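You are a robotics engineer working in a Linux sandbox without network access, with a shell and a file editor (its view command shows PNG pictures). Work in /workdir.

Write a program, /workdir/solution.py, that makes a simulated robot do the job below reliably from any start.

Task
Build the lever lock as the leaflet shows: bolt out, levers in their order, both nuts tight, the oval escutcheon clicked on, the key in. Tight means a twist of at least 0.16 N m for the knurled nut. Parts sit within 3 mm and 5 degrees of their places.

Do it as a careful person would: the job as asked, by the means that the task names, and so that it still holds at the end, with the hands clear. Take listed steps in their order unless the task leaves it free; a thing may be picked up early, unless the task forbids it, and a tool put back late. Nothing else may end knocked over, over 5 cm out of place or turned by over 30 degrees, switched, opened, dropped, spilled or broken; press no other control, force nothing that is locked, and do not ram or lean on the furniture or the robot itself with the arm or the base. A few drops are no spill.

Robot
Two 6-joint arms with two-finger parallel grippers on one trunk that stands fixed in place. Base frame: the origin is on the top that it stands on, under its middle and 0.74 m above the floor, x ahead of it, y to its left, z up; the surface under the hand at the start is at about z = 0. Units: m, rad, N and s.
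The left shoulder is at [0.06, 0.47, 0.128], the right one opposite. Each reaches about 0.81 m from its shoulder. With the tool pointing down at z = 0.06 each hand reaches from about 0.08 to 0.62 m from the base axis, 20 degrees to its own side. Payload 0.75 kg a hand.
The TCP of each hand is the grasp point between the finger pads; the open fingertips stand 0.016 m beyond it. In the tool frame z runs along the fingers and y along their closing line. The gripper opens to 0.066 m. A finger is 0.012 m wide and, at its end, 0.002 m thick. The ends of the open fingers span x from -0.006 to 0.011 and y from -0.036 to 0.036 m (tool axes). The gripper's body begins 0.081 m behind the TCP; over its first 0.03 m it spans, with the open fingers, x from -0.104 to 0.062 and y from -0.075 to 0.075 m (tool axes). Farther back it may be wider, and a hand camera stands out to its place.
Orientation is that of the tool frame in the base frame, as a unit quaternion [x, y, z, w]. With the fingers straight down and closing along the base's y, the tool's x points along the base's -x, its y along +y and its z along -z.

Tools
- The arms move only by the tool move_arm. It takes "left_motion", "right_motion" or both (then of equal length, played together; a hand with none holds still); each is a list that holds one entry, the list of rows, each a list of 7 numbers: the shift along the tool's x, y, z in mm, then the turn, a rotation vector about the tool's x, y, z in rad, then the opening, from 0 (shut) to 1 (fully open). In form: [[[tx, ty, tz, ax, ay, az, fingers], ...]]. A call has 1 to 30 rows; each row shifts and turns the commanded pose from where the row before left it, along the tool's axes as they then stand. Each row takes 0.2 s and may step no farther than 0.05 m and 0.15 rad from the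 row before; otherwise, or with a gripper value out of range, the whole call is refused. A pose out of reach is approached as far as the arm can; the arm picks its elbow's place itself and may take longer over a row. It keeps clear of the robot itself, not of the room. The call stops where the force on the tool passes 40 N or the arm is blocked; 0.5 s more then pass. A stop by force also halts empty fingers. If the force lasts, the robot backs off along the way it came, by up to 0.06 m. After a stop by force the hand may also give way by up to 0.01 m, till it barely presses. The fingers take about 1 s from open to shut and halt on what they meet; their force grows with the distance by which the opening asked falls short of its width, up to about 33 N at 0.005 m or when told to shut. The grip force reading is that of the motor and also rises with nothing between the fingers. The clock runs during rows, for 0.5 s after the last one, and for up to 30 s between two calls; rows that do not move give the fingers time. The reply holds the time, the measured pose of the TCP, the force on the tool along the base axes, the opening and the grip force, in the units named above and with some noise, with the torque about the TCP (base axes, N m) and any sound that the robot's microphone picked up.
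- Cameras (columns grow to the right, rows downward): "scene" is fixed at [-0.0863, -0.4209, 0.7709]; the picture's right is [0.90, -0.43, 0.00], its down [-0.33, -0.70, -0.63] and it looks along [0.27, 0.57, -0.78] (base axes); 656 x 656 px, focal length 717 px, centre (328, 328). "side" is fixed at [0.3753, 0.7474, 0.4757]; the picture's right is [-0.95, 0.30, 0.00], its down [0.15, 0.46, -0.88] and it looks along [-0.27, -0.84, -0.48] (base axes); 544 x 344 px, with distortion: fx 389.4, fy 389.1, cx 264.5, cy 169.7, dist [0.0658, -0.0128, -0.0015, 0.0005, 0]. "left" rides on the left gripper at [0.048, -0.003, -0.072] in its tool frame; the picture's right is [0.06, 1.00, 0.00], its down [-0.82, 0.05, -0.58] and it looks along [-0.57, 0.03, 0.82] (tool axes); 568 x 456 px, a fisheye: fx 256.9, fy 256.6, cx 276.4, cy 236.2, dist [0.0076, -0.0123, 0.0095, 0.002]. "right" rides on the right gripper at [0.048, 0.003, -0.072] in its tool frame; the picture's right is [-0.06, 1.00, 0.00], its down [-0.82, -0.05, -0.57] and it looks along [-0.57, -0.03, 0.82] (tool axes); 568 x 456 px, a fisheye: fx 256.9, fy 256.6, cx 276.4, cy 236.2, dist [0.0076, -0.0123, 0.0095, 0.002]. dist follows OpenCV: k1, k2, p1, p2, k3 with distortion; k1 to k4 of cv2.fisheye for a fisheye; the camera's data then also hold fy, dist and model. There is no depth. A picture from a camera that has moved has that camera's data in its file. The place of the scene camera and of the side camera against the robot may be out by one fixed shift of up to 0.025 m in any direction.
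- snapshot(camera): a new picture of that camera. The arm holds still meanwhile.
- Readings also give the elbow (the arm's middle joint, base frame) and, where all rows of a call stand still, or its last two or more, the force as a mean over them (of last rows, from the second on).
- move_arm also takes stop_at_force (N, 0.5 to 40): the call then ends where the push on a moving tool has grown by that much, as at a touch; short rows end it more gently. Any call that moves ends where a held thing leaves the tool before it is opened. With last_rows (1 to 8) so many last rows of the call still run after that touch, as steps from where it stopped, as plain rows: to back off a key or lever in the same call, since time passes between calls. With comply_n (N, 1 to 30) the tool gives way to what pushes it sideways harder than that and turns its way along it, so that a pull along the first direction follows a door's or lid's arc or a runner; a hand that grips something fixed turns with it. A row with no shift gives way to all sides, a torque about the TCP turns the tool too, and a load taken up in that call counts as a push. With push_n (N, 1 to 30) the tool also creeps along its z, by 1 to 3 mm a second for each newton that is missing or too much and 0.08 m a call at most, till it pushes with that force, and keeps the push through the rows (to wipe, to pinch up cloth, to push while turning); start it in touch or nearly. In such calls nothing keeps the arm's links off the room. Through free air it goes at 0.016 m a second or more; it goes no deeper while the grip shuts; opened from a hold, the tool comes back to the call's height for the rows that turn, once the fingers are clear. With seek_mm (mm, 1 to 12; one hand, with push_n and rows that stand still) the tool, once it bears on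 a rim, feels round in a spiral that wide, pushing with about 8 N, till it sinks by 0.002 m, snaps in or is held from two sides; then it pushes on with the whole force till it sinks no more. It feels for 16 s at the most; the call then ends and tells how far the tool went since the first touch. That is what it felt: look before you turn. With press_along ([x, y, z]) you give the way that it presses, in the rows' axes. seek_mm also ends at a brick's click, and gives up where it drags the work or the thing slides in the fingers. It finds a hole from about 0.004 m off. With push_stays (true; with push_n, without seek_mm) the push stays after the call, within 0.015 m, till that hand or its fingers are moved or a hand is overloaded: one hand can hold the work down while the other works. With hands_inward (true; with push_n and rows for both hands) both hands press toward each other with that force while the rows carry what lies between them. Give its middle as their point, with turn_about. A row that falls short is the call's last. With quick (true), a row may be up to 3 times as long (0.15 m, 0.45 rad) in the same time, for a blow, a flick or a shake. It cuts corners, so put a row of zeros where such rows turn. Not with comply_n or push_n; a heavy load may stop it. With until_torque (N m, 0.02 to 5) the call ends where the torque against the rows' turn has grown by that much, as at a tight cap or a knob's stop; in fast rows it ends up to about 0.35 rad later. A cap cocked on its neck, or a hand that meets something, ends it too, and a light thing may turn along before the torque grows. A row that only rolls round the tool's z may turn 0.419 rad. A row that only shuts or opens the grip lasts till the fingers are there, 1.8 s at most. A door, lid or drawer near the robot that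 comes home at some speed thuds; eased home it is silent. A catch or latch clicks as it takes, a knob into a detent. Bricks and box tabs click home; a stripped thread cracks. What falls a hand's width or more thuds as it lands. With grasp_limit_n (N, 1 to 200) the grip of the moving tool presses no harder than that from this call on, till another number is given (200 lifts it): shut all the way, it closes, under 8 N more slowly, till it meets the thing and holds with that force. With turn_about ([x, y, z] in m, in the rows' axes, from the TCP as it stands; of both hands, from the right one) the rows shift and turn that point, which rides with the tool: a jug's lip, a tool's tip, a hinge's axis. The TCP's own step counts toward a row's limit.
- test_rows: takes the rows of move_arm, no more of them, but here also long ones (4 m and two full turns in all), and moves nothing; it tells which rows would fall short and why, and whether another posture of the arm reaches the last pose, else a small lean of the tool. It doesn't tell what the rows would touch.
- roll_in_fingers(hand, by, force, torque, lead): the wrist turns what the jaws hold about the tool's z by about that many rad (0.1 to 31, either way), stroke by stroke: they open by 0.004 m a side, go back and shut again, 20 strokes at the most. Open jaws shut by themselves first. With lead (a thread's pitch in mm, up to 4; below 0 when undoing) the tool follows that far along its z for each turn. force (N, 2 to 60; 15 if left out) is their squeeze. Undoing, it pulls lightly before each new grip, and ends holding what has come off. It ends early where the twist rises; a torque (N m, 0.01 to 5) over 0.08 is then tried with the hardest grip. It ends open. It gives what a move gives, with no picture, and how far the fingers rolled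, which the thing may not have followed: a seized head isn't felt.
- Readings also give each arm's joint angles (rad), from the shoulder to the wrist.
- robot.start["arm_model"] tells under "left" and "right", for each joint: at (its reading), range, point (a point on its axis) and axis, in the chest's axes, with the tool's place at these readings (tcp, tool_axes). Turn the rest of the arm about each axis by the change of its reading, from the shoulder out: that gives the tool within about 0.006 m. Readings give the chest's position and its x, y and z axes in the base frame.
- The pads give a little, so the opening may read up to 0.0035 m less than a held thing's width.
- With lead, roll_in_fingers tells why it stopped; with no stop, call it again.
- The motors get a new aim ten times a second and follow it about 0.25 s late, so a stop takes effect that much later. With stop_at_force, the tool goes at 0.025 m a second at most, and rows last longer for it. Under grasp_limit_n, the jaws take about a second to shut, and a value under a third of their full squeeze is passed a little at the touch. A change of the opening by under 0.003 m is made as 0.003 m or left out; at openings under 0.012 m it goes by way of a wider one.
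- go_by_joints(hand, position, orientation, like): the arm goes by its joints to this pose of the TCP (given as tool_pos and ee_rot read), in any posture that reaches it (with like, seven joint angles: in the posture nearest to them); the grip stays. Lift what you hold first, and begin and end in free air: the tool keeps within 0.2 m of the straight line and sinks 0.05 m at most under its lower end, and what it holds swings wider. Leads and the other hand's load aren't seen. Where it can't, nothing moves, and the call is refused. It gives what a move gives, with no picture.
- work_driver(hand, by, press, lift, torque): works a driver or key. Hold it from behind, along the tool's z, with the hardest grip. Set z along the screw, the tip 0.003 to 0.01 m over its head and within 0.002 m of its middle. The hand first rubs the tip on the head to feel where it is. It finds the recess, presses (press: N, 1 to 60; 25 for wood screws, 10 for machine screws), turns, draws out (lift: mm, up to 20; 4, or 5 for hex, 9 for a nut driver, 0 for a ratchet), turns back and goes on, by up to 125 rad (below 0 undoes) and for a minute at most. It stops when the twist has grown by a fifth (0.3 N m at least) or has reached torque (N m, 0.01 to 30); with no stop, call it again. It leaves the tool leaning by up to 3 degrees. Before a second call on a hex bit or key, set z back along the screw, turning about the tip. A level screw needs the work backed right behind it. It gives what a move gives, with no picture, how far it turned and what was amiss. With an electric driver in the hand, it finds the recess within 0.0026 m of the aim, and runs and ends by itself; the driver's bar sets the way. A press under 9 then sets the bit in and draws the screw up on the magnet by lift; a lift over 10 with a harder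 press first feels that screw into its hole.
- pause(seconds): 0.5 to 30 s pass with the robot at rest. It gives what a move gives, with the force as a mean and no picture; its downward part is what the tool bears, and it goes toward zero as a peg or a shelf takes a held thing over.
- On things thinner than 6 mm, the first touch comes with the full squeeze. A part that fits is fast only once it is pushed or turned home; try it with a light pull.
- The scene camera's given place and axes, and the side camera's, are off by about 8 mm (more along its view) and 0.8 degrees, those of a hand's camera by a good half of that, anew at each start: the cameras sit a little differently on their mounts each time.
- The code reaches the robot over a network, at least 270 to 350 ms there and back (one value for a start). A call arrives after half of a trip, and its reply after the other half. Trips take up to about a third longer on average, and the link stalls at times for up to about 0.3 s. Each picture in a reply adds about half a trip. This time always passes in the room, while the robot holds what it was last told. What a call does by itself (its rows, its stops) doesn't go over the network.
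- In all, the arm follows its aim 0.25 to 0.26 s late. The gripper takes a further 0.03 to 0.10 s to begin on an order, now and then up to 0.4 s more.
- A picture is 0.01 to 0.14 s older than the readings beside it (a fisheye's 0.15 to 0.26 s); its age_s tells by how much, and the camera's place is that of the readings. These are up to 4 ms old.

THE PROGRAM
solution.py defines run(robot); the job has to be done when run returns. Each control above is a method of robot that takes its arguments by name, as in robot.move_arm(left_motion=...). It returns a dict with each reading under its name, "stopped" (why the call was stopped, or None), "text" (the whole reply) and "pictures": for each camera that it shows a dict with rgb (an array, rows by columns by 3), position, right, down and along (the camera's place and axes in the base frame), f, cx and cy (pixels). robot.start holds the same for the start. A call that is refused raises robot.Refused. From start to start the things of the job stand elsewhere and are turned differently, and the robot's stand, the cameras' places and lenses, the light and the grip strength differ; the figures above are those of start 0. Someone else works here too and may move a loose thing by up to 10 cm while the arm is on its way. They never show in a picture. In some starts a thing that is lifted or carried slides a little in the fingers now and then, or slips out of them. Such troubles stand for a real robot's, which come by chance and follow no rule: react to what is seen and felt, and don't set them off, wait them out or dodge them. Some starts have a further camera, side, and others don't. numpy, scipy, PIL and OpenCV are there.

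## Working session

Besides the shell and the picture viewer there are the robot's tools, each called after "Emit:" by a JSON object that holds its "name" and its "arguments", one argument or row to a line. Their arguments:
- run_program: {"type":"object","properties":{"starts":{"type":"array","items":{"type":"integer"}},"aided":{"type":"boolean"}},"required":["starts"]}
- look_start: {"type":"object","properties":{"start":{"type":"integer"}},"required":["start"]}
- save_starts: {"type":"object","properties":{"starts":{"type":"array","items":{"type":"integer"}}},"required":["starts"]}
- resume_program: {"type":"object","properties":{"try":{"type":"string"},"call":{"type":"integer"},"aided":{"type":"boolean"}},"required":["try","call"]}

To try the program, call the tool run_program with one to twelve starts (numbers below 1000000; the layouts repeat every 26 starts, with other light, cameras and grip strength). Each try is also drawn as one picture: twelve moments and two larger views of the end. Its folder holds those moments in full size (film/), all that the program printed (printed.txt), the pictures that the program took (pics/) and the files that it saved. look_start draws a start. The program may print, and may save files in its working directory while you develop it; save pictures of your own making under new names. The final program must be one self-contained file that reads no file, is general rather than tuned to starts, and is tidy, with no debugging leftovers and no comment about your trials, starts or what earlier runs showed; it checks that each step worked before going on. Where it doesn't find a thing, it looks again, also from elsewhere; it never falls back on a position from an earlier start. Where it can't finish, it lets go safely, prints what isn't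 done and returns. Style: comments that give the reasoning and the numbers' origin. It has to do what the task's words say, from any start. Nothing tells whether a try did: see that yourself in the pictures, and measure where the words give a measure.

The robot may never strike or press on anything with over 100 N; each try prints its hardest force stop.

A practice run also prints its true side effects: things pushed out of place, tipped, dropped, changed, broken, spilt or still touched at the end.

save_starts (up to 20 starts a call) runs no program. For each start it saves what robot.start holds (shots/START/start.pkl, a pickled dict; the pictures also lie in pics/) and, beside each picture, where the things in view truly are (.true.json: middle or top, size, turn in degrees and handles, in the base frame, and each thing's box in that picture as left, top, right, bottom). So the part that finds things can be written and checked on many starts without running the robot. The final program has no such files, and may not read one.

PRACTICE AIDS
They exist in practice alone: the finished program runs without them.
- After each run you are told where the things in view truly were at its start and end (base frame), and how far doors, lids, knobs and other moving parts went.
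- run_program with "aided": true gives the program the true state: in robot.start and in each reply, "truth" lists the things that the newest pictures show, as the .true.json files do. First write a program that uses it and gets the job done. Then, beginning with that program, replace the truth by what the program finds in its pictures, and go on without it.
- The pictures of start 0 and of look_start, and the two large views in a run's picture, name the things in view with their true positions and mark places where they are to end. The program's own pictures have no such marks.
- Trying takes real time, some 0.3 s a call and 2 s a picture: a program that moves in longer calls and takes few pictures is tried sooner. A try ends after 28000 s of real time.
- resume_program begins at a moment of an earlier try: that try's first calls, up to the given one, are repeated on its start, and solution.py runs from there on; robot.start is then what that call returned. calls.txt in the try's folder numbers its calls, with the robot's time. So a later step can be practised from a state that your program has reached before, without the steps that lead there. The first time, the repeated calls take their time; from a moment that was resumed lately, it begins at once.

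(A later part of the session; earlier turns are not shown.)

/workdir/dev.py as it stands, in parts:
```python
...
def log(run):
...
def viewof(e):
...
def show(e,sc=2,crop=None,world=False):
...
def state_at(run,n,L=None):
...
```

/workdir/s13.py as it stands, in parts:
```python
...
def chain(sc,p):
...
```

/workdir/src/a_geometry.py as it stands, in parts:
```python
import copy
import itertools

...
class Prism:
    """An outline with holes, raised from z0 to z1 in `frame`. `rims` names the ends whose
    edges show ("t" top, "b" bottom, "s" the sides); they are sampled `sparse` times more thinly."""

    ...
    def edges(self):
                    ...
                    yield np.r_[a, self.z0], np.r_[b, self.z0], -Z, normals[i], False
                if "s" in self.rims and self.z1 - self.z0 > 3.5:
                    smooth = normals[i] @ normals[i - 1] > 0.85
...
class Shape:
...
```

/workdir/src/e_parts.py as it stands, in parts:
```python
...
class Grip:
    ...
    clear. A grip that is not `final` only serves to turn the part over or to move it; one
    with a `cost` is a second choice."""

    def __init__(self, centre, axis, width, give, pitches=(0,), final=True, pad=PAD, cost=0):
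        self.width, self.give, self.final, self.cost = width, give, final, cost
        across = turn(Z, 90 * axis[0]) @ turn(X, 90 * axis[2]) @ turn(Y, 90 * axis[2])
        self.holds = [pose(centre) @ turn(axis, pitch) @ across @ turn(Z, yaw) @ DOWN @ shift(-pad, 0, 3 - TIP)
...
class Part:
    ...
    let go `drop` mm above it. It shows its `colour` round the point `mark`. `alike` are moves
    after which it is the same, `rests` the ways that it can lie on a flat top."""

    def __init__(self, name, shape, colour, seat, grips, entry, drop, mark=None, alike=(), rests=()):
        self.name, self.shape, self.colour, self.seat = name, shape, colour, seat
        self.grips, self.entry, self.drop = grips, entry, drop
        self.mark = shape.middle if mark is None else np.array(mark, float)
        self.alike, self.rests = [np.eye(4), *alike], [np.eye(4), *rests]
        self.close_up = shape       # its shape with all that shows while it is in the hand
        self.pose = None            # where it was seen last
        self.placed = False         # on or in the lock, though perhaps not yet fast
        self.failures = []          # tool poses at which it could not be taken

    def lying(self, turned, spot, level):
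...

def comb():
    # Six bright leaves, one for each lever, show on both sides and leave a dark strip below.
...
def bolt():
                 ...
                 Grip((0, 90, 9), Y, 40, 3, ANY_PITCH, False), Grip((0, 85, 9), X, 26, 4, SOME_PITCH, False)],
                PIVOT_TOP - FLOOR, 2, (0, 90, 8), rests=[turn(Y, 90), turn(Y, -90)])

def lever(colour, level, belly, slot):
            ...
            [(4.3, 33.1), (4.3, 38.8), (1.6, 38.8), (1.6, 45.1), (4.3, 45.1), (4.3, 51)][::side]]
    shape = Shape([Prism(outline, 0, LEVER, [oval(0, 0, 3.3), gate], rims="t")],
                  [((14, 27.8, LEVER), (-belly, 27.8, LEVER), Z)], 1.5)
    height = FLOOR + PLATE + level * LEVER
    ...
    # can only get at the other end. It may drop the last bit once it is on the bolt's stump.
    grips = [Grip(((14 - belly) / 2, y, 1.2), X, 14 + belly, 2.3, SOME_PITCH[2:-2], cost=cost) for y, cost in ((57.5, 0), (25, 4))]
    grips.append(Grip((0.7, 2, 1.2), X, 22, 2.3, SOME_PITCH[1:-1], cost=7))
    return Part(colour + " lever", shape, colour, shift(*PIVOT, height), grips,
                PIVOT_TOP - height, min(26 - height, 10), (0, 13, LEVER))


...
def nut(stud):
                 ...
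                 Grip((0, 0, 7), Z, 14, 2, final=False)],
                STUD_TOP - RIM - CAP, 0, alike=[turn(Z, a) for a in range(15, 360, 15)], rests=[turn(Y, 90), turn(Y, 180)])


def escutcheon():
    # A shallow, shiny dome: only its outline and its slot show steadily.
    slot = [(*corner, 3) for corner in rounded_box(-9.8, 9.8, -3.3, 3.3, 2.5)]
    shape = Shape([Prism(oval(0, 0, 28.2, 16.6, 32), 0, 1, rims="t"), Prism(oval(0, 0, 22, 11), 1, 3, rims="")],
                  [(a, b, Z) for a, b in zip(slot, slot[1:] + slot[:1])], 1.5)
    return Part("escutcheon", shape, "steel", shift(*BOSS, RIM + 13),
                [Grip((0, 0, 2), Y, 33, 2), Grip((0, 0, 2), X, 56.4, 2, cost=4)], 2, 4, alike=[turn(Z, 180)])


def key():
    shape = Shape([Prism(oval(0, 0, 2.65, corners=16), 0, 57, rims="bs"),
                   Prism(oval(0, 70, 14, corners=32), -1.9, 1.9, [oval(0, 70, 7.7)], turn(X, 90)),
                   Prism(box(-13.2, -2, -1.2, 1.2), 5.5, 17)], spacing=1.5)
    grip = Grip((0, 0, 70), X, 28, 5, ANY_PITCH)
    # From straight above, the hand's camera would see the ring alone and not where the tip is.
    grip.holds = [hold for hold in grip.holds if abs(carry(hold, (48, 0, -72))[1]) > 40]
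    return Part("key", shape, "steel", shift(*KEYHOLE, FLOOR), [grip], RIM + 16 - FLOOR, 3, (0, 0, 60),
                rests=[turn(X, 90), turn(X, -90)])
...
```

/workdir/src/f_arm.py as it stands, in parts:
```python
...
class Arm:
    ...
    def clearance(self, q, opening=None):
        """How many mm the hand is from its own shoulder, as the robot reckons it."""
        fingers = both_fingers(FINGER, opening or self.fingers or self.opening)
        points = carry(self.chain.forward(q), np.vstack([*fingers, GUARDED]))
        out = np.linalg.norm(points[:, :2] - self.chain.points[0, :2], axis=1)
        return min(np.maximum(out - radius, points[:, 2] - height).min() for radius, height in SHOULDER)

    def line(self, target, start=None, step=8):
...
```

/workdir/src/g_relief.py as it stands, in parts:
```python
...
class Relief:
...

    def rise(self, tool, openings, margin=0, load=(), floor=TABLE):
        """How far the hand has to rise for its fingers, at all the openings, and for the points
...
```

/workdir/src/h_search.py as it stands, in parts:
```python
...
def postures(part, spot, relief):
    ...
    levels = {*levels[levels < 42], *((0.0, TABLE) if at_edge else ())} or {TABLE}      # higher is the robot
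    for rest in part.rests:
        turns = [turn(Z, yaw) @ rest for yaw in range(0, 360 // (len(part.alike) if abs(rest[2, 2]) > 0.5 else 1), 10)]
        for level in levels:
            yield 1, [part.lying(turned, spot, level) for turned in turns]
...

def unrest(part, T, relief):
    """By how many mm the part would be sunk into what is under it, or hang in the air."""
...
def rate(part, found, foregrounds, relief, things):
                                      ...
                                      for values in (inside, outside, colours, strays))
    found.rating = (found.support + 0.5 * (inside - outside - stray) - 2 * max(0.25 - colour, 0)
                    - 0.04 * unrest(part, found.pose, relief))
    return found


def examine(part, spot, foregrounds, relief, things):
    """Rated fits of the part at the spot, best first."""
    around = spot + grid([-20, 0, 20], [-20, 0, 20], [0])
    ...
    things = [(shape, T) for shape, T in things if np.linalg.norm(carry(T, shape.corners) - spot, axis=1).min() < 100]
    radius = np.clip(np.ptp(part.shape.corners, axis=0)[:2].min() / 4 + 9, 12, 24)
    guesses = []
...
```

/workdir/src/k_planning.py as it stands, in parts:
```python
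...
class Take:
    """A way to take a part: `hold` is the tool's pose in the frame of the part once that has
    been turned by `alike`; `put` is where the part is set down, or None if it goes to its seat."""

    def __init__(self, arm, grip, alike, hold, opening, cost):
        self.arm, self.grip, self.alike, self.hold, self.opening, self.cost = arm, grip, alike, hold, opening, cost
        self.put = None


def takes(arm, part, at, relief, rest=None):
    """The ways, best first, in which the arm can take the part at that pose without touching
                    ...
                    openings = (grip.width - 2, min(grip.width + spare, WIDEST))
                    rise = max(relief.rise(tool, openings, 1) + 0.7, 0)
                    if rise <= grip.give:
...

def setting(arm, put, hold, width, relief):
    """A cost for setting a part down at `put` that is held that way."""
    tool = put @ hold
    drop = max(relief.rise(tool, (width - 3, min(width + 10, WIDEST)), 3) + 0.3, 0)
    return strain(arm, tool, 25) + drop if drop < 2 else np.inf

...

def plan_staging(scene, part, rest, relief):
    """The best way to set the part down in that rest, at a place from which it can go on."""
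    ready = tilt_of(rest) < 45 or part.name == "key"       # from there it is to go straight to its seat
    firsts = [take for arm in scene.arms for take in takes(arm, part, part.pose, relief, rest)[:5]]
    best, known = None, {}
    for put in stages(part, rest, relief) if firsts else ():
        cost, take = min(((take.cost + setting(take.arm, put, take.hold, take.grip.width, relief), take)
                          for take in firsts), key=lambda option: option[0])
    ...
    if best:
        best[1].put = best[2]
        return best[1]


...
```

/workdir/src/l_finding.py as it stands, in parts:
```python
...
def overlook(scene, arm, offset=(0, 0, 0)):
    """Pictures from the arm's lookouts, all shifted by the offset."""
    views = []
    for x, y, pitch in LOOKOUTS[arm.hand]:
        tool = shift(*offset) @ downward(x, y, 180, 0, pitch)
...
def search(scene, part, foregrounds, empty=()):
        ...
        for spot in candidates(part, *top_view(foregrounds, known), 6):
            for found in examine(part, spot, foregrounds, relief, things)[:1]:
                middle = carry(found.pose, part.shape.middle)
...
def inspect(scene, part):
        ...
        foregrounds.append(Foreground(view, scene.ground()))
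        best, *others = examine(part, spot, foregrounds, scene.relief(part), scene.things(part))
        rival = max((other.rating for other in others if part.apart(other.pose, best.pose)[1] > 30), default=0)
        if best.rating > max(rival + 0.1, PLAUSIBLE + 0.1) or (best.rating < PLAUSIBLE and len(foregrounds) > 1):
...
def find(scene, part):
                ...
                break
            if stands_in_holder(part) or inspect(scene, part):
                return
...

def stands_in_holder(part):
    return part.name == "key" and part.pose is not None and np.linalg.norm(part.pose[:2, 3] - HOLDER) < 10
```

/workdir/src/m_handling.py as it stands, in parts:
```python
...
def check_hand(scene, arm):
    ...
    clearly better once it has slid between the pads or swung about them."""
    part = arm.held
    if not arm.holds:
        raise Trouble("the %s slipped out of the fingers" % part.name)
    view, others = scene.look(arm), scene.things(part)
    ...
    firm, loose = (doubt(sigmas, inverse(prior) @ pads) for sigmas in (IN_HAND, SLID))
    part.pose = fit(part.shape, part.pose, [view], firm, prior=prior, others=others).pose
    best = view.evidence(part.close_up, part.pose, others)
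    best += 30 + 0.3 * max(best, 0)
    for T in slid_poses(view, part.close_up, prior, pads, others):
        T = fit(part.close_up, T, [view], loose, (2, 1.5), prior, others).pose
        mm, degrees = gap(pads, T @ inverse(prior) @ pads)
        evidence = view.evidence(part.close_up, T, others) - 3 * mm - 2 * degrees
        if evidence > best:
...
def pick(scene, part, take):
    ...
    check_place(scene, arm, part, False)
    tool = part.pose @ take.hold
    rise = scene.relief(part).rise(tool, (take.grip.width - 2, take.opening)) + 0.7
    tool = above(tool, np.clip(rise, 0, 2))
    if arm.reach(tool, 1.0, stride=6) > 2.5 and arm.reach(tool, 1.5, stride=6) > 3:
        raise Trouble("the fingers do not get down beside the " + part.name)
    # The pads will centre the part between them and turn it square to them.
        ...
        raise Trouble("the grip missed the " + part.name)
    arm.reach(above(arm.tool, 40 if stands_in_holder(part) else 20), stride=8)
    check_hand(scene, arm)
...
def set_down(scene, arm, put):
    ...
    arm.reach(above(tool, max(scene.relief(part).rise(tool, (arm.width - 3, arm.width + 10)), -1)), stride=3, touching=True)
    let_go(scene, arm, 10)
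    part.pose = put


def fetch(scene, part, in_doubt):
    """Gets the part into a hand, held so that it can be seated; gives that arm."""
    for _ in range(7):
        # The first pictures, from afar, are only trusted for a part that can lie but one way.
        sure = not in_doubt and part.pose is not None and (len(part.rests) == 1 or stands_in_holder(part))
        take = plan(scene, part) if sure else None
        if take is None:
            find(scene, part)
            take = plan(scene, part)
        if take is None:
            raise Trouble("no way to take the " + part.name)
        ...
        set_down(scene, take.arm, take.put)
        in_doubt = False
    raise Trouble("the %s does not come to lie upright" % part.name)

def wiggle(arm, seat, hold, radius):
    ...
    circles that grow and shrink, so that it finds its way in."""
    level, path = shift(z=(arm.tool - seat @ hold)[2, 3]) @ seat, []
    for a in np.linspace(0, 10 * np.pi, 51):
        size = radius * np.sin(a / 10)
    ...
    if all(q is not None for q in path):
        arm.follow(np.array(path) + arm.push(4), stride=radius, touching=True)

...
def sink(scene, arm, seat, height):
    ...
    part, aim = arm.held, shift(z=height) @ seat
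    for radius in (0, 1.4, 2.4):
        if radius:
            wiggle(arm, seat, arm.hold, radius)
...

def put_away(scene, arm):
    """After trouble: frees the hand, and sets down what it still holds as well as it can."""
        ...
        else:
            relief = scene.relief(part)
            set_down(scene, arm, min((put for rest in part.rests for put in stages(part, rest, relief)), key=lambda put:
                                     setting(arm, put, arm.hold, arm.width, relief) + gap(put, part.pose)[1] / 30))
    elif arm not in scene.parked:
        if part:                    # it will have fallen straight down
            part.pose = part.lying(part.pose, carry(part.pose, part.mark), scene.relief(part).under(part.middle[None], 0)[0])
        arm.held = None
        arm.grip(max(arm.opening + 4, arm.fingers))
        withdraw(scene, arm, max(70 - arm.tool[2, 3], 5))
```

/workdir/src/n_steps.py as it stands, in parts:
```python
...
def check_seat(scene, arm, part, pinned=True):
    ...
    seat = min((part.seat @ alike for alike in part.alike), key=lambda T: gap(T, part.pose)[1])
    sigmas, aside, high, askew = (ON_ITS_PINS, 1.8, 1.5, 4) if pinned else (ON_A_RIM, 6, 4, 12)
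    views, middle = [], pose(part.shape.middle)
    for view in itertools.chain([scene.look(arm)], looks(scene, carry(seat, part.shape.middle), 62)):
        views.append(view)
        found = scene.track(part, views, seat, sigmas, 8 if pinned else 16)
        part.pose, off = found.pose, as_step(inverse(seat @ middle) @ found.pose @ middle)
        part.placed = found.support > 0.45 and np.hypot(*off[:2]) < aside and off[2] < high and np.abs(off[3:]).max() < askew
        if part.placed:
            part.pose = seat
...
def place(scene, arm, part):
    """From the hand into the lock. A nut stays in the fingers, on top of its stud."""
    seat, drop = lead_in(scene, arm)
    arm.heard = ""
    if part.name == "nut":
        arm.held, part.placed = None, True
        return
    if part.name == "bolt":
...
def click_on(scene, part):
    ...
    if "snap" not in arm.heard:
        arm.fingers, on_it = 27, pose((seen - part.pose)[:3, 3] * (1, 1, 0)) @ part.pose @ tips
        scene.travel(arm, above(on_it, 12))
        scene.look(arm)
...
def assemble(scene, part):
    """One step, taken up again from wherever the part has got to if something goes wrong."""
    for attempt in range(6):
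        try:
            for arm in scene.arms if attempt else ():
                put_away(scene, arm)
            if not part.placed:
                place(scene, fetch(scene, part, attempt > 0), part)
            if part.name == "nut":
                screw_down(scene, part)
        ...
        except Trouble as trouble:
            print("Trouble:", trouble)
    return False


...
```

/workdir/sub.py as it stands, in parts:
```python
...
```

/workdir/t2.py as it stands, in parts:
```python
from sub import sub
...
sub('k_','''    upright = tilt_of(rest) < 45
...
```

```bash
cd /workdir; python3 - <<'E'
from sub import sub
# --- geometry: near-face rims
sub('a_','''edges show ("t" top, "b" bottom, "s" the sides); they are sampled `sparse` times more thinly."""''',
'''edges show ("t" top, "b" bottom, "f" the one that faces the eye, "s" the sides); they are
    sampled `sparse` times more thinly."""''')
sub('a_','''                if "s" in self.rims and''','''                for z, out in ((self.z1, Z), (self.z0, -Z)) if "f" in self.rims else ():
                    yield np.r_[a, z], np.r_[b, z], out, out, False
                if "s" in self.rims and''')
# --- parts
sub('e_','''    with a `cost` is a second choice."""

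    def __init__(self, centre, axis, width, give, pitches=(0,), final=True, pad=PAD, cost=0):
        self.width, self.give, self.final, self.cost = width, give, final, cost
''','''    with a `cost` is a second choice. The tips keep `clear` mm off the ground; for a thin part
    that is below zero, and they come down on the ground lightly."""

    def __init__(self, centre, axis, width, give, pitches=(0,), final=True, pad=PAD, cost=0, clear=0.7):
        self.width, self.give, self.final, self.cost, self.clear = width, give, final, cost, clear
''')
sub('e_','''    after which it is the same, `rests` the ways that it can lie on a flat top."""

    def __init__(self, name, shape, colour, seat, grips, entry, drop, mark=None, alike=(), rests=()):
''','''    after which it is the same, `rests` the ways that it can lie on a flat top, and `falls` more
    such ways, which only a fall brings about. From its `brinks` it topples over upright."""

    def __init__(self, name, shape, colour, seat, grips, entry, drop, mark=None, alike=(), rests=(), falls=(), brinks=()):
''')
sub('e_','''        self.alike, self.rests = [np.eye(4), *alike], [np.eye(4), *rests]
''','''        self.alike, self.usual_rests = [np.eye(4), *alike], [np.eye(4), *rests]
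        self.falls, self.brinks = list(falls), list(brinks)
''')
sub('e_','''        self.failures = []          # tool poses at which it could not be taken
''','''        self.upset = False          # something went wrong with it, so it may lie anyhow
        self.failures = []          # tool poses at which it could not be taken

    @property
    def rests(self):
        return self.usual_rests + self.falls * self.upset
''')
sub('e_','''def comb():''','''def brink(axis, end):
    """A thin part's pose when it is raised by 72 degrees about one of its ends."""
    return pose(end) @ turn(axis, 72) @ pose(-np.array(end))


def comb():''')
sub('e_','''(0, 90, 8), rests=[turn(Y, 90), turn(Y, -90)])''','''(0, 90, 8), rests=[turn(Y, 90), turn(Y, -90)], falls=[turn(X, 172)])''')
sub('e_','''[oval(0, 0, 3.3), gate], rims="t")],
                  [((14, 27.8, LEVER), (-belly, 27.8, LEVER), Z)], 1.5)''','''[oval(0, 0, 3.3), gate], rims="f")],
                  [((14, 27.8, z), (-belly, 27.8, z), out) for z, out in ((LEVER, Z), (0, -Z))], 1.5)''')
sub('e_','''    grips = [Grip(((14 - belly) / 2, y, 1.2), X, 14 + belly, 2.3, SOME_PITCH[2:-2], cost=cost) for y, cost in ((57.5, 0), (25, 4))]
    grips.append(Grip((0.7, 2, 1.2), X, 22, 2.3, SOME_PITCH[1:-1], cost=7))
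    return Part(colour + " lever", shape, colour, shift(*PIVOT, height), grips,
                PIVOT_TOP - height, min(26 - height, 10), (0, 13, LEVER))
''','''    places = [((14 - belly) / 2, 57.5, 14 + belly, 0), ((14 - belly) / 2, 25, 14 + belly, 4), (0.7, 2, 22, 7)]
    grips = [Grip((x, y, -0.5), X, width, 4, SOME_PITCH[1:-1], cost=cost, clear=-1.2) for x, y, width, cost in places]
    grips += [Grip((x, y, 1.2), X, width, 4, ANY_PITCH, False, clear=-1.2) for x, y, width, _ in places[::2]]
    return Part(colour + " lever", shape, colour, shift(*PIVOT, height), grips, PIVOT_TOP - height, min(26 - height, 10),
                (0, 13, LEVER), falls=[turn(X, 180)], brinks=[brink(X, (0, -9, 0)), brink(-X, (0, 61, 0))])
''')
sub('e_','''rests=[turn(Y, 90), turn(Y, 180)])''','''rests=[turn(Y, 90), turn(Y, 180)], falls=[turn(Y, 39)])''')
sub('e_','''                STUD_TOP - RIM - CAP, 0, alike=[turn(Z, a) for a in range(15, 360, 15)], rests''','''                STUD_TOP - RIM - CAP, 0, alike=[turn(Z, a) for a in range(15, 360, 15)],
                rests''')
s=open('src/e_parts.py').read()
a=s.index('def escutcheon():'); b=s.index('def key():')
s=s[:a]+'''def escutcheon():
    # A thin, shiny dome: only its rim and its slot show steadily. That the slot lies higher than
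    # the rim is all that tells which way up it is.
    rim, top, slot = oval(0, 0, 28.2, 16.6, 32), oval(0, 0, 22, 11), rounded_box(-9.8, 9.8, -3.3, 3.3, 2.5)
    lines = [((*a, z), (*b, z), side * Z) for ring, z in ((rim, 1), (slot, 3.5))
             for a, b in zip(ring, np.roll(ring, 1, 0)) for side in (1, -1)]
    shape = Shape([Prism(rim, 0, 1, [top], rims=""), Prism(top, 3.4, 3.5, [slot], rims="")], lines, 1.5)
    grips = [Grip((0, 0, 1), Y, 33, 3, clear=-1.2), Grip((0, 0, 1), X, 56.4, 3, cost=4, clear=-1.2),
             Grip((0, 0, 1.5), Y, 33, 4, ANY_PITCH, False, clear=-1.2)]
    return Part("escutcheon", shape, "steel", shift(*BOSS, RIM + 13), grips, 2, 5, alike=[turn(Z, 180)],
                falls=[turn(X, 180)], brinks=[brink(Y, (28.2, 0, 0))])


'''+s[b:]
open('src/e_parts.py','w').write(s)
sub('e_','[grip], RIM + 16 - FLOOR, 3,','[grip], RIM + 17.5 - FLOOR, 3,')
# --- arm
sub('f_','''        """How many mm the hand is from its own shoulder, as the robot reckons it."""
        fingers = both_fingers(FINGER, opening or self.fingers or self.opening)
        points = carry(self.chain.forward(q), np.vstack([*fingers, GUARDED]))
        out = np.linalg.norm(points[:, :2] - self.chain.points[0, :2], axis=1)
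        return min(np.maximum(out - radius, points[:, 2] - height).min() for radius, height in SHOULDER)
''','''        """How many mm the hand is from its own shoulder, and the forearm from the trunk, as the
        robot reckons it."""
        tool, joints, _ = self.chain.spread(q)
        points = carry(tool, np.vstack([*both_fingers(FINGER, opening or self.fingers or self.opening), GUARDED]))
        out = np.linalg.norm(points[:, :2] - joints[0, :2], axis=1)
        forearm = np.linalg.norm(np.linspace(joints[2], joints[4], 12)[:, :2], axis=1).min() - 45
        return min(forearm, *(np.maximum(out - radius, points[:, 2] - height).min() for radius, height in SHOULDER))
''')
# --- relief
sub('g_','''    def rise(self, tool''','''    def lowered(self, shape, T):
        """That pose, raised or lowered till the shape touches what is under it."""
        points = carry(T, shape.skin)
        return shift(z=(self.under(points, -2) - points[:, 2]).max()) @ T

    def settled(self, shape, T):
        """The same, but only as far as a picture may be mistaken about heights."""
        lowered = self.lowered(shape, T)
        return lowered if abs(lowered - T)[2, 3] < 3 else T

    def rise(self, tool''')
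# --- search
sub('h_','''    for rest in part.rests:
        turns = [turn(Z, yaw) @ rest for yaw in range(0, 360 // (len(part.alike) if abs(rest[2, 2]) > 0.5 else 1), 10)]
''','''    for rest in part.rests[part.name == "key":]:        # the key cannot stand on its tip
        turns = [turn(Z, yaw) @ rest for yaw in range(0, 360 // (len(part.alike) if abs(rest[2, 2]) > 0.95 else 1), 10)]
''')
sub('h_','''def unrest(part, T, relief):''','''def leanings(part, T, relief):
    """Poses like that one in which the part leans, whichever way, on what is under it."""
    middle = pose(carry(T, part.shape.middle))
    return [relief.lowered(part.shape, middle @ turn(turn(Z, way)[:3, 0], lean) @ turn(Z, yaw) @ inverse(middle) @ T)
            for way, lean, yaw in grid(range(0, 360, 45), (10, 22, 35), (-10, 0, 10))]


def in_holder(part, T):
    return part.name == "key" and T is not None and np.linalg.norm(T[:2, 3] - HOLDER) < 10 and tilt_of(T) < 10


def unrest(part, T, relief):''')
sub('h_','''    found.rating = (found.support + 0.5 * (inside - outside - stray) - 2 * max(0.25 - colour, 0)
                    - 0.04 * unrest(part, found.pose, relief))
''','''    found.rating = found.support + 0.5 * (inside - outside - stray) - 2 * max(0.25 - colour, 0)
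    # The upright key mirrors what is round it, so that few of its edges show.
    found.rating += 0.15 if in_holder(part, found.pose) else -0.04 * unrest(part, found.pose, relief)
''')
s=open('src/h_search.py').read()
a=s.index('    radius = np.clip(np.ptp(part.shape.corners, axis=0)[:2]')
s=s[:a]+'''
    def rated(T, tilt):
        cov = doubt((4, 4, 1 + 0.3 * tilt, tilt, tilt, 6), pose(part.shape.middle, T[:3, :3].T))
        return rate(part, fit(part.shape, T, views, cov, (5, 4, 3, 2, 1.5), others=things), foregrounds, relief, things)

    def best_of(groups, radius):
        guesses = []
        for tilt, poses in groups:
            slid = [slide(views[:2], part.shape, T, radius) for T in poses]
            slid = [(score - 0.02 * unrest(part, T, relief), T, tilt) for score, T in slid]
            guesses += sorted(slid, key=lambda guess: -guess[0])[:3]
        return [rated(T, tilt) for _, T, tilt in sorted(guesses, key=lambda guess: -guess[0])[:12]]

    fits = best_of(postures(part, spot, relief), np.clip(np.ptp(part.shape.corners, axis=0)[:2].min() / 4 + 9, 12, 24))
    if part.name == "key" and np.linalg.norm(spot[:2] - HOLDER) < 15:       # the holder's slot takes it one way only
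        fits.append(rated(shift(*HOLDER), 1.5))
    if part.upset:
        likeliest = []
        for T in hints + [found.pose for found in sorted(fits, key=lambda found: -found.support)]:
            if all(max(part.apart(T, other)) > 15 for other in likeliest):
                likeliest.append(T)
        fits += [rated(T, 6) for T in hints] + best_of([(6, leanings(part, T, relief)) for T in likeliest[:3]], 12)
    return sorted(fits, key=lambda found: -found.rating)
'''
s=s.replace('''def examine(part, spot, foregrounds, relief, things):
    """Rated fits of the part at the spot, best first."""''','''def examine(part, spot, foregrounds, relief, things, hints):
    """Rated fits of the part at the spot, best first. `hints` are poses at which it was seen."""''')
open('src/h_search.py','w').write(s)
# --- finding
sub('l_','examine(part, spot, foregrounds, relief, things)[:1]','examine(part, spot, foregrounds, relief, things, [])[:1]')
sub('l_','scene.relief(part), scene.things(part))\n        rival','scene.relief(part), scene.things(part), [part.pose])\n        rival')
sub('l_','if stands_in_holder(part) or inspect','if in_holder(part, part.pose) or inspect')
s=open('src/l_finding.py').read(); s=s[:s.index('\n\ndef stands_in_holder')]; open('src/l_finding.py','w').write(s)
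E
cat > s23.py <<'E'
# ratings of the key in its holder, from saved surveys
from dev import *
for run in sys.argv[1:]:
    L=log(run); n=[i for i,e in enumerate(L) if e['tag']][0]
    sc=state_at(run,n,L); sc.leaflet=[e['leaflet'] for e in L if e.get('leaflet') is not None][0]
    F=[Foreground(viewof(e),sc.ground()) for e in L[:n] if 'cam' in e]
    k=sc.parts[-1]; k.pose=None
    fs=examine(k,np.r_[HOLDER,40.],F,sc.relief(),sc.things(),[])
    print(run,[(round(f.rating,2),round(f.support,2),in_holder(k,f.pose)) for f in fs[:3]],as_step(fs[0].pose),flush=True)
E
python3 s23.py 021_start{26,27,33,39,40,44,48,51,55,56} 2>&1 | sed 's/np\.[a-zA-Z0-9_]*(\([^)]*\))/\1/g; s/np\.//g'
```

```text
021_start26 [(1.2, 0.72, True_), (0.13, 0.29, False_), (0.11, 0.29, False_)] [ -78.93 -250.1    -0.19    0.07   -0.22   -0.48]
021_start27 [(1.09, 0.63, True_), (0.2, 0.28, False_), (0.18, 0.28, False_)] [ -79.95 -249.44   -0.31    0.12   -0.03   -1.64]
021_start33 [(1.1, 0.64, True_), (0.01, 0.28, False_), (-0.06, 0.32, False_)] [ -77.61 -250.85    0.44   -0.51   -0.7     1.07]
021_start39 [(1.16, 0.65, True_), (0.2, 0.3, False_), (0.17, 0.3, False_)] [ -78.97 -250.74   -0.36   -0.46   -0.29   -1.07]
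021_start40 [(1.1, 0.66, True_), (0.27, 0.29, False_), (-0.01, 0.29, False_)] [ -78.6  -250.4     0.35   -0.21   -0.4     1.45]
021_start44 [(1.16, 0.74, True_), (0.31, 0.27, False_), (0.21, 0.3, False_)] [ -77.89 -250.65    0.09   -0.45   -1.      0.68]
021_start48 [(1.16, 0.71, True_), (0.15, 0.3, False_), (0.14, 0.29, False_)] [ -78.54 -250.99   -0.31   -0.61   -0.52   -0.43]
021_start51 [(1.14, 0.69, True_), (0.32, 0.24, False_), (0.3, 0.23, False_)] [ -78.85 -250.25    0.09   -0.17   -0.17   -0.15]
021_start55 [(1.21, 0.7, True_), (0.34, 0.26, False_), (0.23, 0.24, False_)] [ -73.85 -250.73    0.     -0.52    0.18    0.38]
021_start56 [(1.14, 0.73, True_), (0.3, 0.25, False_), (0.27, 0.28, False_)] [ -77.88 -249.6     0.54    0.35   -0.62    0.02]
```

```bash
cd /workdir; python3 - <<'E'
from sub import sub
sub('h_','''    # The upright key mirrors what is round it, so that few of its edges show.
    found.rating += 0.15 if in_holder(part, found.pose) else -0.04 * unrest(part, found.pose, relief)
''','''    if not in_holder(part, found.pose):
        found.rating -= 0.04 * unrest(part, found.pose, relief)
''')
# --- planning
sub('k_','''    been turned by `alike`; `put` is where the part is set down, or None if it goes to its seat."""''',
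'''    been turned by `alike`. Unless it goes to its seat, it is let go at `put` and then lies at `ends`."""''')
sub('k_','''        self.put = None
''','''        self.put = self.ends = None
''')
sub('k_','''        for hold in (hold for hold in grip.holds if lean_of(hold if rest is None else rest @ hold) < STEEPEST):''',
'''        for hold in (hold for hold in grip.holds if lean_of(hold if rest is None else rest @ hold) < steepest):''')
sub('k_','''def takes(arm, part, at, relief, rest=None):''','''def takes(arm, part, at, relief, rest=None, steepest=STEEPEST):''')
sub('k_','rise = max(relief.rise(tool, openings, 1) + 0.7, 0)','rise = max(relief.rise(tool, openings, 1) + grip.clear, 0)')
sub('k_','''def setting(arm, put, hold, width, relief):
    """A cost for setting a part down at `put` that is held that way."""''','''def setting(arm, put, hold, width, relief, most=5):
    """A cost for setting a part down at `put` that is held that way; it may drop `most` mm."""''')
sub('k_','return strain(arm, tool, 25) + drop if drop < 2 else np.inf','return strain(arm, tool, 25) + drop if drop < most else np.inf')
sub('k_','''def plan_staging(scene, part, rest, relief):
    """The best way to set the part down in that rest, at a place from which it can go on."""
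    ready = tilt_of(rest) < 45 or part.name == "key"       # from there it is to go straight to its seat
    firsts = [take for arm in scene.arms for take in takes(arm, part, part.pose, relief, rest)[:5]]
''','''def plan_staging(scene, part, rest, relief, brink=np.eye(4)):
    """The best way to set the part down in that rest, or on a brink from which it topples into
    it, at a place from which it can go on."""
    ready = tilt_of(rest) < 45 or part.name == "key"       # from there it is to go straight to its seat
    steepest = STEEPEST + tilt_of(brink) / 3                # on end, it keeps the hand farther from the table
    firsts = [take for arm in scene.arms for take in takes(arm, part, part.pose, relief, rest @ brink, steepest)[:5]]
''')
sub('k_','setting(take.arm, put, take.hold, take.grip.width, relief), take)','setting(take.arm, put @ brink, take.hold, take.grip.width, relief), take)')
sub('k_','''        best[1].put = best[2]
        return best[1]
''','''        _, take, put = best
        take.put, take.ends = put @ brink, put
        return take
''')
sub('k_','''    relief = scene.relief(part)
    take = plan_direct(scene, part, part.pose, relief)
    for rest in sorted(part.rests, key=tilt_of)[part.name == "key":]:      # the key cannot stand on its tip
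        take = take or plan_staging(scene, part, rest, relief)
    return take
''','''    relief = scene.relief(part)
    part.pose = relief.settled(part.shape, part.pose)
    take = plan_direct(scene, part, part.pose, relief)
    for rest in sorted(part.rests, key=tilt_of)[part.name == "key":]:      # the key cannot stand on its tip
        for brink in [np.eye(4)] + part.brinks * (tilt_of(rest) < 1):
            take = take or plan_staging(scene, part, rest, relief, brink)
    return take
''')
# --- handling
sub('m_','''    part.pose = fit(part.shape, part.pose, [view], firm, prior=prior, others=others).pose
    best =''','''    part.pose = fit(part.shape, part.pose, [view], firm, prior=prior, others=others).pose
    if part.name == "key":          # its round bow rolls between the pads at a touch
        rolls = {a: shift(z=70) @ turn(Y, a) @ shift(z=-70) for a in range(-30, 31, 1)}
        roll = rolls[max(rolls, key=lambda a: view.evidence(part.shape, part.pose @ rolls[a], others) - abs(a))]
        arm.anchor, prior = inverse(roll) @ arm.anchor, prior @ roll
        part.pose = fit(part.shape, part.pose @ roll, [view], firm, prior=prior, others=others).pose
    best =''')
sub('m_','''    # The upright key mirrors what is round it, so that few of its edges show.
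    if found.rating < PLAUSIBLE - 0.1 and found.support < (0.25 if stands_in_holder(part) else 0.55):''',
'''    # From close by, the upright key mirrors what is round it, so that few of its edges show.
    if found.rating < PLAUSIBLE - 0.1 and found.support < (0.3 if in_holder(part, found.pose) else 0.55):''')
sub('m_','''    tool = part.pose @ take.hold
    rise = scene.relief(part).rise(tool, (take.grip.width - 2, take.opening)) + 0.7
    tool = above(tool, np.clip(rise, 0, 2))
    if arm.reach(tool, 1.0, stride=6) > 2.5 and arm.reach(tool, 1.5, stride=6) > 3:
''','''    relief = scene.relief(part)
    rise = relief.rise(relief.settled(part.shape, part.pose) @ take.hold, (take.grip.width - 2, take.opening))
    tool = above(part.pose @ take.hold, np.clip(rise + take.grip.clear, 0, 2))
    if all(arm.reach(tool, within, stride=6) > within + 1.5 for within in (1.0, 1.5, 2.0)):
''')
sub('m_','40 if stands_in_holder(part) else 20','40 if in_holder(part, part.pose) else 20')
sub('m_','''    let_go(scene, arm, 10)
    part.pose = put

''','''    let_go(scene, arm, 10)
    part.pose = put

''')
sub('m_','''def fetch(scene, part, in_doubt):
    """Gets the part into a hand, held so that it can be seated; gives that arm."""
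    for _ in range(7):
        # The first pictures, from afar, are only trusted for a part that can lie but one way.
        sure = not in_doubt and part.pose is not None and (len(part.rests) == 1 or stands_in_holder(part))
        take = plan(scene, part) if sure else None
        if take is None:
            find(scene, part)
            take = plan(scene, part)
''','''def fetch(scene, part):
    """Gets the part into a hand, held so that it can be seated; gives that arm, or None if the
    part has fallen into its place."""
    for _ in range(7):
        # The first pictures, from afar, are only trusted for a part that can lie but one way.
        sure = not part.upset and part.pose is not None and (len(part.rests) == 1 or in_holder(part, part.pose))
        take = plan(scene, part) if sure else None
        if take is None:
            find(scene, part)
            if part.is_seated(part.pose, part.name != "escutcheon"):
                return None
            take = plan(scene, part)
''')
sub('m_','''        in_doubt = False
''','''        part.pose = take.ends
''')
sub('e_','''    @property
    def middle(self):''','''    def is_seated(self, T, pinned=True):
        """Whether that pose is down in its place or, if it need not be `pinned` there, on top of it."""
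        aside, high, askew = (1.8, 1.5, 4) if pinned else (6, 4, 12)
        middle = pose(self.shape.middle)
        offs = [as_step(inverse(self.seat @ alike @ middle) @ T @ middle) for alike in self.alike]
        return any(np.hypot(*off[:2]) < aside and off[2] < high and np.abs(off[3:5]).max() < askew
                   and (abs(off[5]) < askew or len(offs) > 2) for off in offs)

    @property
    def middle(self):''')
sub('m_','''    level, path = shift(z=(arm.tool - seat @ hold)[2, 3]) @ seat, []
''','''    # Levelling a tilted part must not press it down; and a push far from the pads would tip it.
    level, path = shift(z=max((arm.tool - seat @ hold)[2, 3], (arm.tool @ inverse(hold) - seat)[2, 3])) @ seat, []
    newtons = 2 if np.hypot(*carry(hold, (PAD, 0, TIP))[:2]) > 40 else 4
''')
sub('m_','arm.push(4), stride','arm.push(newtons), stride')
sub('m_','''    for radius in (0, 1.4, 2.4):
''','''    for radius in (0,) if part.name == "key" else (0, 1.4, 2.4):      # rubbing would only lever the key round
''')
sub('m_','''    part = arm.held
    for _ in range(5):
        cost, seat''','''    part = arm.held
    for _ in range(8 if part.name == "key" else 5):
        cost, seat''')
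s=open('src/m_handling.py').read()
s=s[:s.index('def put_away(')]+'''def get_rid_of(scene, arm):
    """Sets the held part down: the key into its holder if it can, anything else on a free place,
    as nearly flat as the hand can lay it, or in the last resort right where it is."""
    part, relief = arm.held, scene.relief(arm.held)
    if part.name == "key" and strain(arm, shift(*HOLDER) @ arm.hold, 40) < np.inf:
        scene.travel(arm, shift(*HOLDER, 36) @ arm.hold)
        for _ in range(4):
            align(scene, arm, shift(*HOLDER, 30))
            if sink(scene, arm, shift(*HOLDER), 20) and sink(scene, arm, shift(*HOLDER), 2):
                return let_go(scene, arm, 12)
            arm.reach(above(arm.tool, 10), 3)
    turned = pose(axes=part.pose[:3, :3])
    options = [(setting(arm, put, arm.hold, arm.width, relief, 15) + gap(put, part.pose)[1] / 30 + extra, put)
               for rest, extra in [(rest, 0) for rest in part.rests[part.name == "key":]] + [(turned, 8)]
               for put in stages(part, rest, relief)]
    for cost, put in sorted(options, key=lambda option: option[0])[:20:4]:
        with contextlib.suppress(NoWay):
            if cost < np.inf:
                return set_down(scene, arm, put)
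    arm.reach(relief.lowered(part.shape, part.pose) @ arm.hold, stride=4, touching=True)
    let_go(scene, arm, 10)


def put_away(scene, arm):
    """After trouble: frees the hand, and sets down what it still holds."""
    part = arm.held
    scene.carry_along(arm)
    if arm.holds:
        arm.reach(above(arm.tool, max(RIM + 20 - carry(part.pose, part.shape.corners)[:, 2].min(), 1)), 5, stride=8)
        check_hand(scene, arm)
        get_rid_of(scene, arm)
    elif arm not in scene.parked:
        if part:                    # it will have fallen straight down
            part.pose = scene.relief(part).lowered(part.shape, part.pose)
        arm.held = None
        arm.grip(max(arm.opening + 4, arm.fingers))
        if arm.tool[2, 3] < 65:
            withdraw(scene, arm, 70 - arm.tool[2, 3])
'''
open('src/m_handling.py','w').write(s)
sub('a_','import copy\n','import contextlib\nimport copy\n')
# --- steps
sub('n_','''    sigmas, aside, high, askew = (ON_ITS_PINS, 1.8, 1.5, 4) if pinned else (ON_A_RIM, 6, 4, 12)
    views, middle = [], pose(part.shape.middle)
''','''    views = []
''')
sub('n_','''        found = scene.track(part, views, seat, sigmas, 8 if pinned else 16)
        part.pose, off = found.pose, as_step(inverse(seat @ middle) @ found.pose @ middle)
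        part.placed = found.support > 0.45 and np.hypot(*off[:2]) < aside and off[2] < high and np.abs(off[3:]).max() < askew
''','''        found = scene.track(part, views, seat, *((ON_ITS_PINS, 8) if pinned else (ON_A_RIM, 16)))
        part.pose, part.placed = found.pose, found.support > 0.45 and part.is_seated(found.pose, pinned)
''')
sub('n_','''        arm.fingers, on_it = 27, pose((seen - part.pose)[:3, 3] * (1, 1, 0)) @ part.pose @ tips
''','''        arm.fingers, on_it = 27, shift(*seen[:2, 3], part.seat[2, 3]) @ turn(Z, yaw_of(seen)) @ tips
''')
sub('n_','''    for attempt in range(6):
        try:
            for arm in scene.arms if attempt else ():
                put_away(scene, arm)
            if not part.placed:
                place(scene, fetch(scene, part, attempt > 0), part)
''','''    for _ in range(8):
        try:
            for arm in scene.arms if part.upset else ():
                put_away(scene, arm)
            if not part.placed:
                place(scene, fetch(scene, part), part)
''')
sub('n_','''            print("Trouble:", trouble)
    return False''','''            print("Trouble:", trouble)
            part.upset = True
    return False''')
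sub('n_','''    """From the hand into the lock. A nut stays in the fingers, on top of its stud."""
''','''    """From the hand into the lock. A nut stays in the fingers, on top of its stud."""
    if arm is None:                 # it seems to have got there by itself
        scene.use(scene.left)
        check_seat(scene, scene.left, part, part.name != "escutcheon")
        return
''')
E
grep -n "stands_in_holder" src/* ex/*.py s1*.py | head; cat s17.py; cat s13.py | head -40
```

```text
from s13 import *
for run in sys.argv[1:]:
    sc,V,TR=offline(run); sc.leaflet,P=pickle.load(open('v/%s.pkl'%run,'rb'))
    for p,T in zip(sc.parts,P): p.pose=T
    for p in sc.parts:
        if p.pose is None: print(run,p.name,'NONE'); continue
        print(run,p.name,chain(sc,p),flush=True); p.pose=p.seat
        if p.name=='cap': sc.fix(p)
from dev import *
import time,sys
def chain(sc,p):
    out=''
    for k in range(5):
        t0=time.time()
        t=plan(sc,p)
        if t is None: return out+' FAIL'
        out+=f' [{t.arm.hand[0]} w{t.grip.width} c{t.cost:.1f} lean{lean_of(p.pose@t.alike@t.hold):.0f}'
        if t.put is None: return out+f' seat {time.time()-t0:.0f}s]'
        out+=f'->{lean_of(t.put@t.hold):.0f} at {carry(t.put,p.shape.middle)[:2].round()} t{tilt_of(t.put):.0f} {time.time()-t0:.0f}s]'; p.pose=t.put
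    return out+' LOOP'
if __name__=='__main__':
    sc=state_at('016_start2',21); print(chain(sc,sc.parts[0]))
```

```bash
cd /workdir && ls && wc -l src/*.py && cat mk.sh && cat s13.py s17.py
```

```text
__pycache__
anch5.py
cams5.pkl
cams5b.pkl
case_fit.pkl
case_fit2.pkl
case_fit3.pkl
dev.py
ex
fg.py
finger.pkl
inhand.pkl
inhand2.pkl
inhand_r0.pkl
inhand_r1.pkl
logs.py
m_bolt.py
m_case.py
m_case2.py
m_case3.py
m_finger.py
m_parts.py
mk.sh
mont.py
moves021.pkl
o1
o14
o2
o_33
o_39
o_44
o_55
old
pics
runs
s1.py
s10.py
s11.py
s12.py
s13.py
s14.py
s15.py
s16.py
s17.py
s18.py
s19.py
s2.py
s20.py
s21.py
s22.py
s23.py
s3.py
s4.py
s5.py
s5b.py
s6.py
s7.py
s8.py
s9.py
s9b.py
sec.sh
sh.py
shots
solution.py
src
start0
sub.py
t.py
t2.py
t3.py
t4.py
t5.py
t6.py
t8.pkl
truth.py
v
   222 src/a_geometry.py
   217 src/b_view.py
    57 src/c_chain.py
    98 src/d_fingers.py
   232 src/e_parts.py
   209 src/f_arm.py
    78 src/g_relief.py
   231 src/h_search.py
   145 src/j_scene.py
   151 src/k_planning.py
   115 src/l_finding.py
   240 src/m_handling.py
   138 src/n_steps.py
   103 src/z_log.py
  2236 total
#!/bin/bash
# mk.sh [experiment]: build solution.py
cd /workdir
if [ -z "$1" ]; then cat src/[a-y]_*.py > solution.py; else cat src/[a-y]_*.py src/z_log.py ex/$1.py > solution.py; fi
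python3 -m py_compile solution.py && wc -l solution.py
from dev import *
import time,sys
def chain(sc,p):
    out=''
    for k in range(5):
        t0=time.time()
        t=plan(sc,p)
        if t is None: return out+' FAIL'
        out+=f' [{t.arm.hand[0]} w{t.grip.width} c{t.cost:.1f} lean{lean_of(p.pose@t.alike@t.hold):.0f}'
        if t.put is None: return out+f' seat {time.time()-t0:.0f}s]'
        out+=f'->{lean_of(t.put@t.hold):.0f} at {carry(t.put,p.shape.middle)[:2].round()} t{tilt_of(t.put):.0f} {time.time()-t0:.0f}s]'; p.pose=t.put
    return out+' LOOP'
if __name__=='__main__':
    sc=state_at('016_start2',21); print(chain(sc,sc.parts[0]))
from s13 import *
for run in sys.argv[1:]:
    sc,V,TR=offline(run); sc.leaflet,P=pickle.load(open('v/%s.pkl'%run,'rb'))
    for p,T in zip(sc.parts,P): p.pose=T
    for p in sc.parts:
        if p.pose is None: print(run,p.name,'NONE'); continue
        print(run,p.name,chain(sc,p),flush=True); p.pose=p.seat
        if p.name=='cap': sc.fix(p)
```

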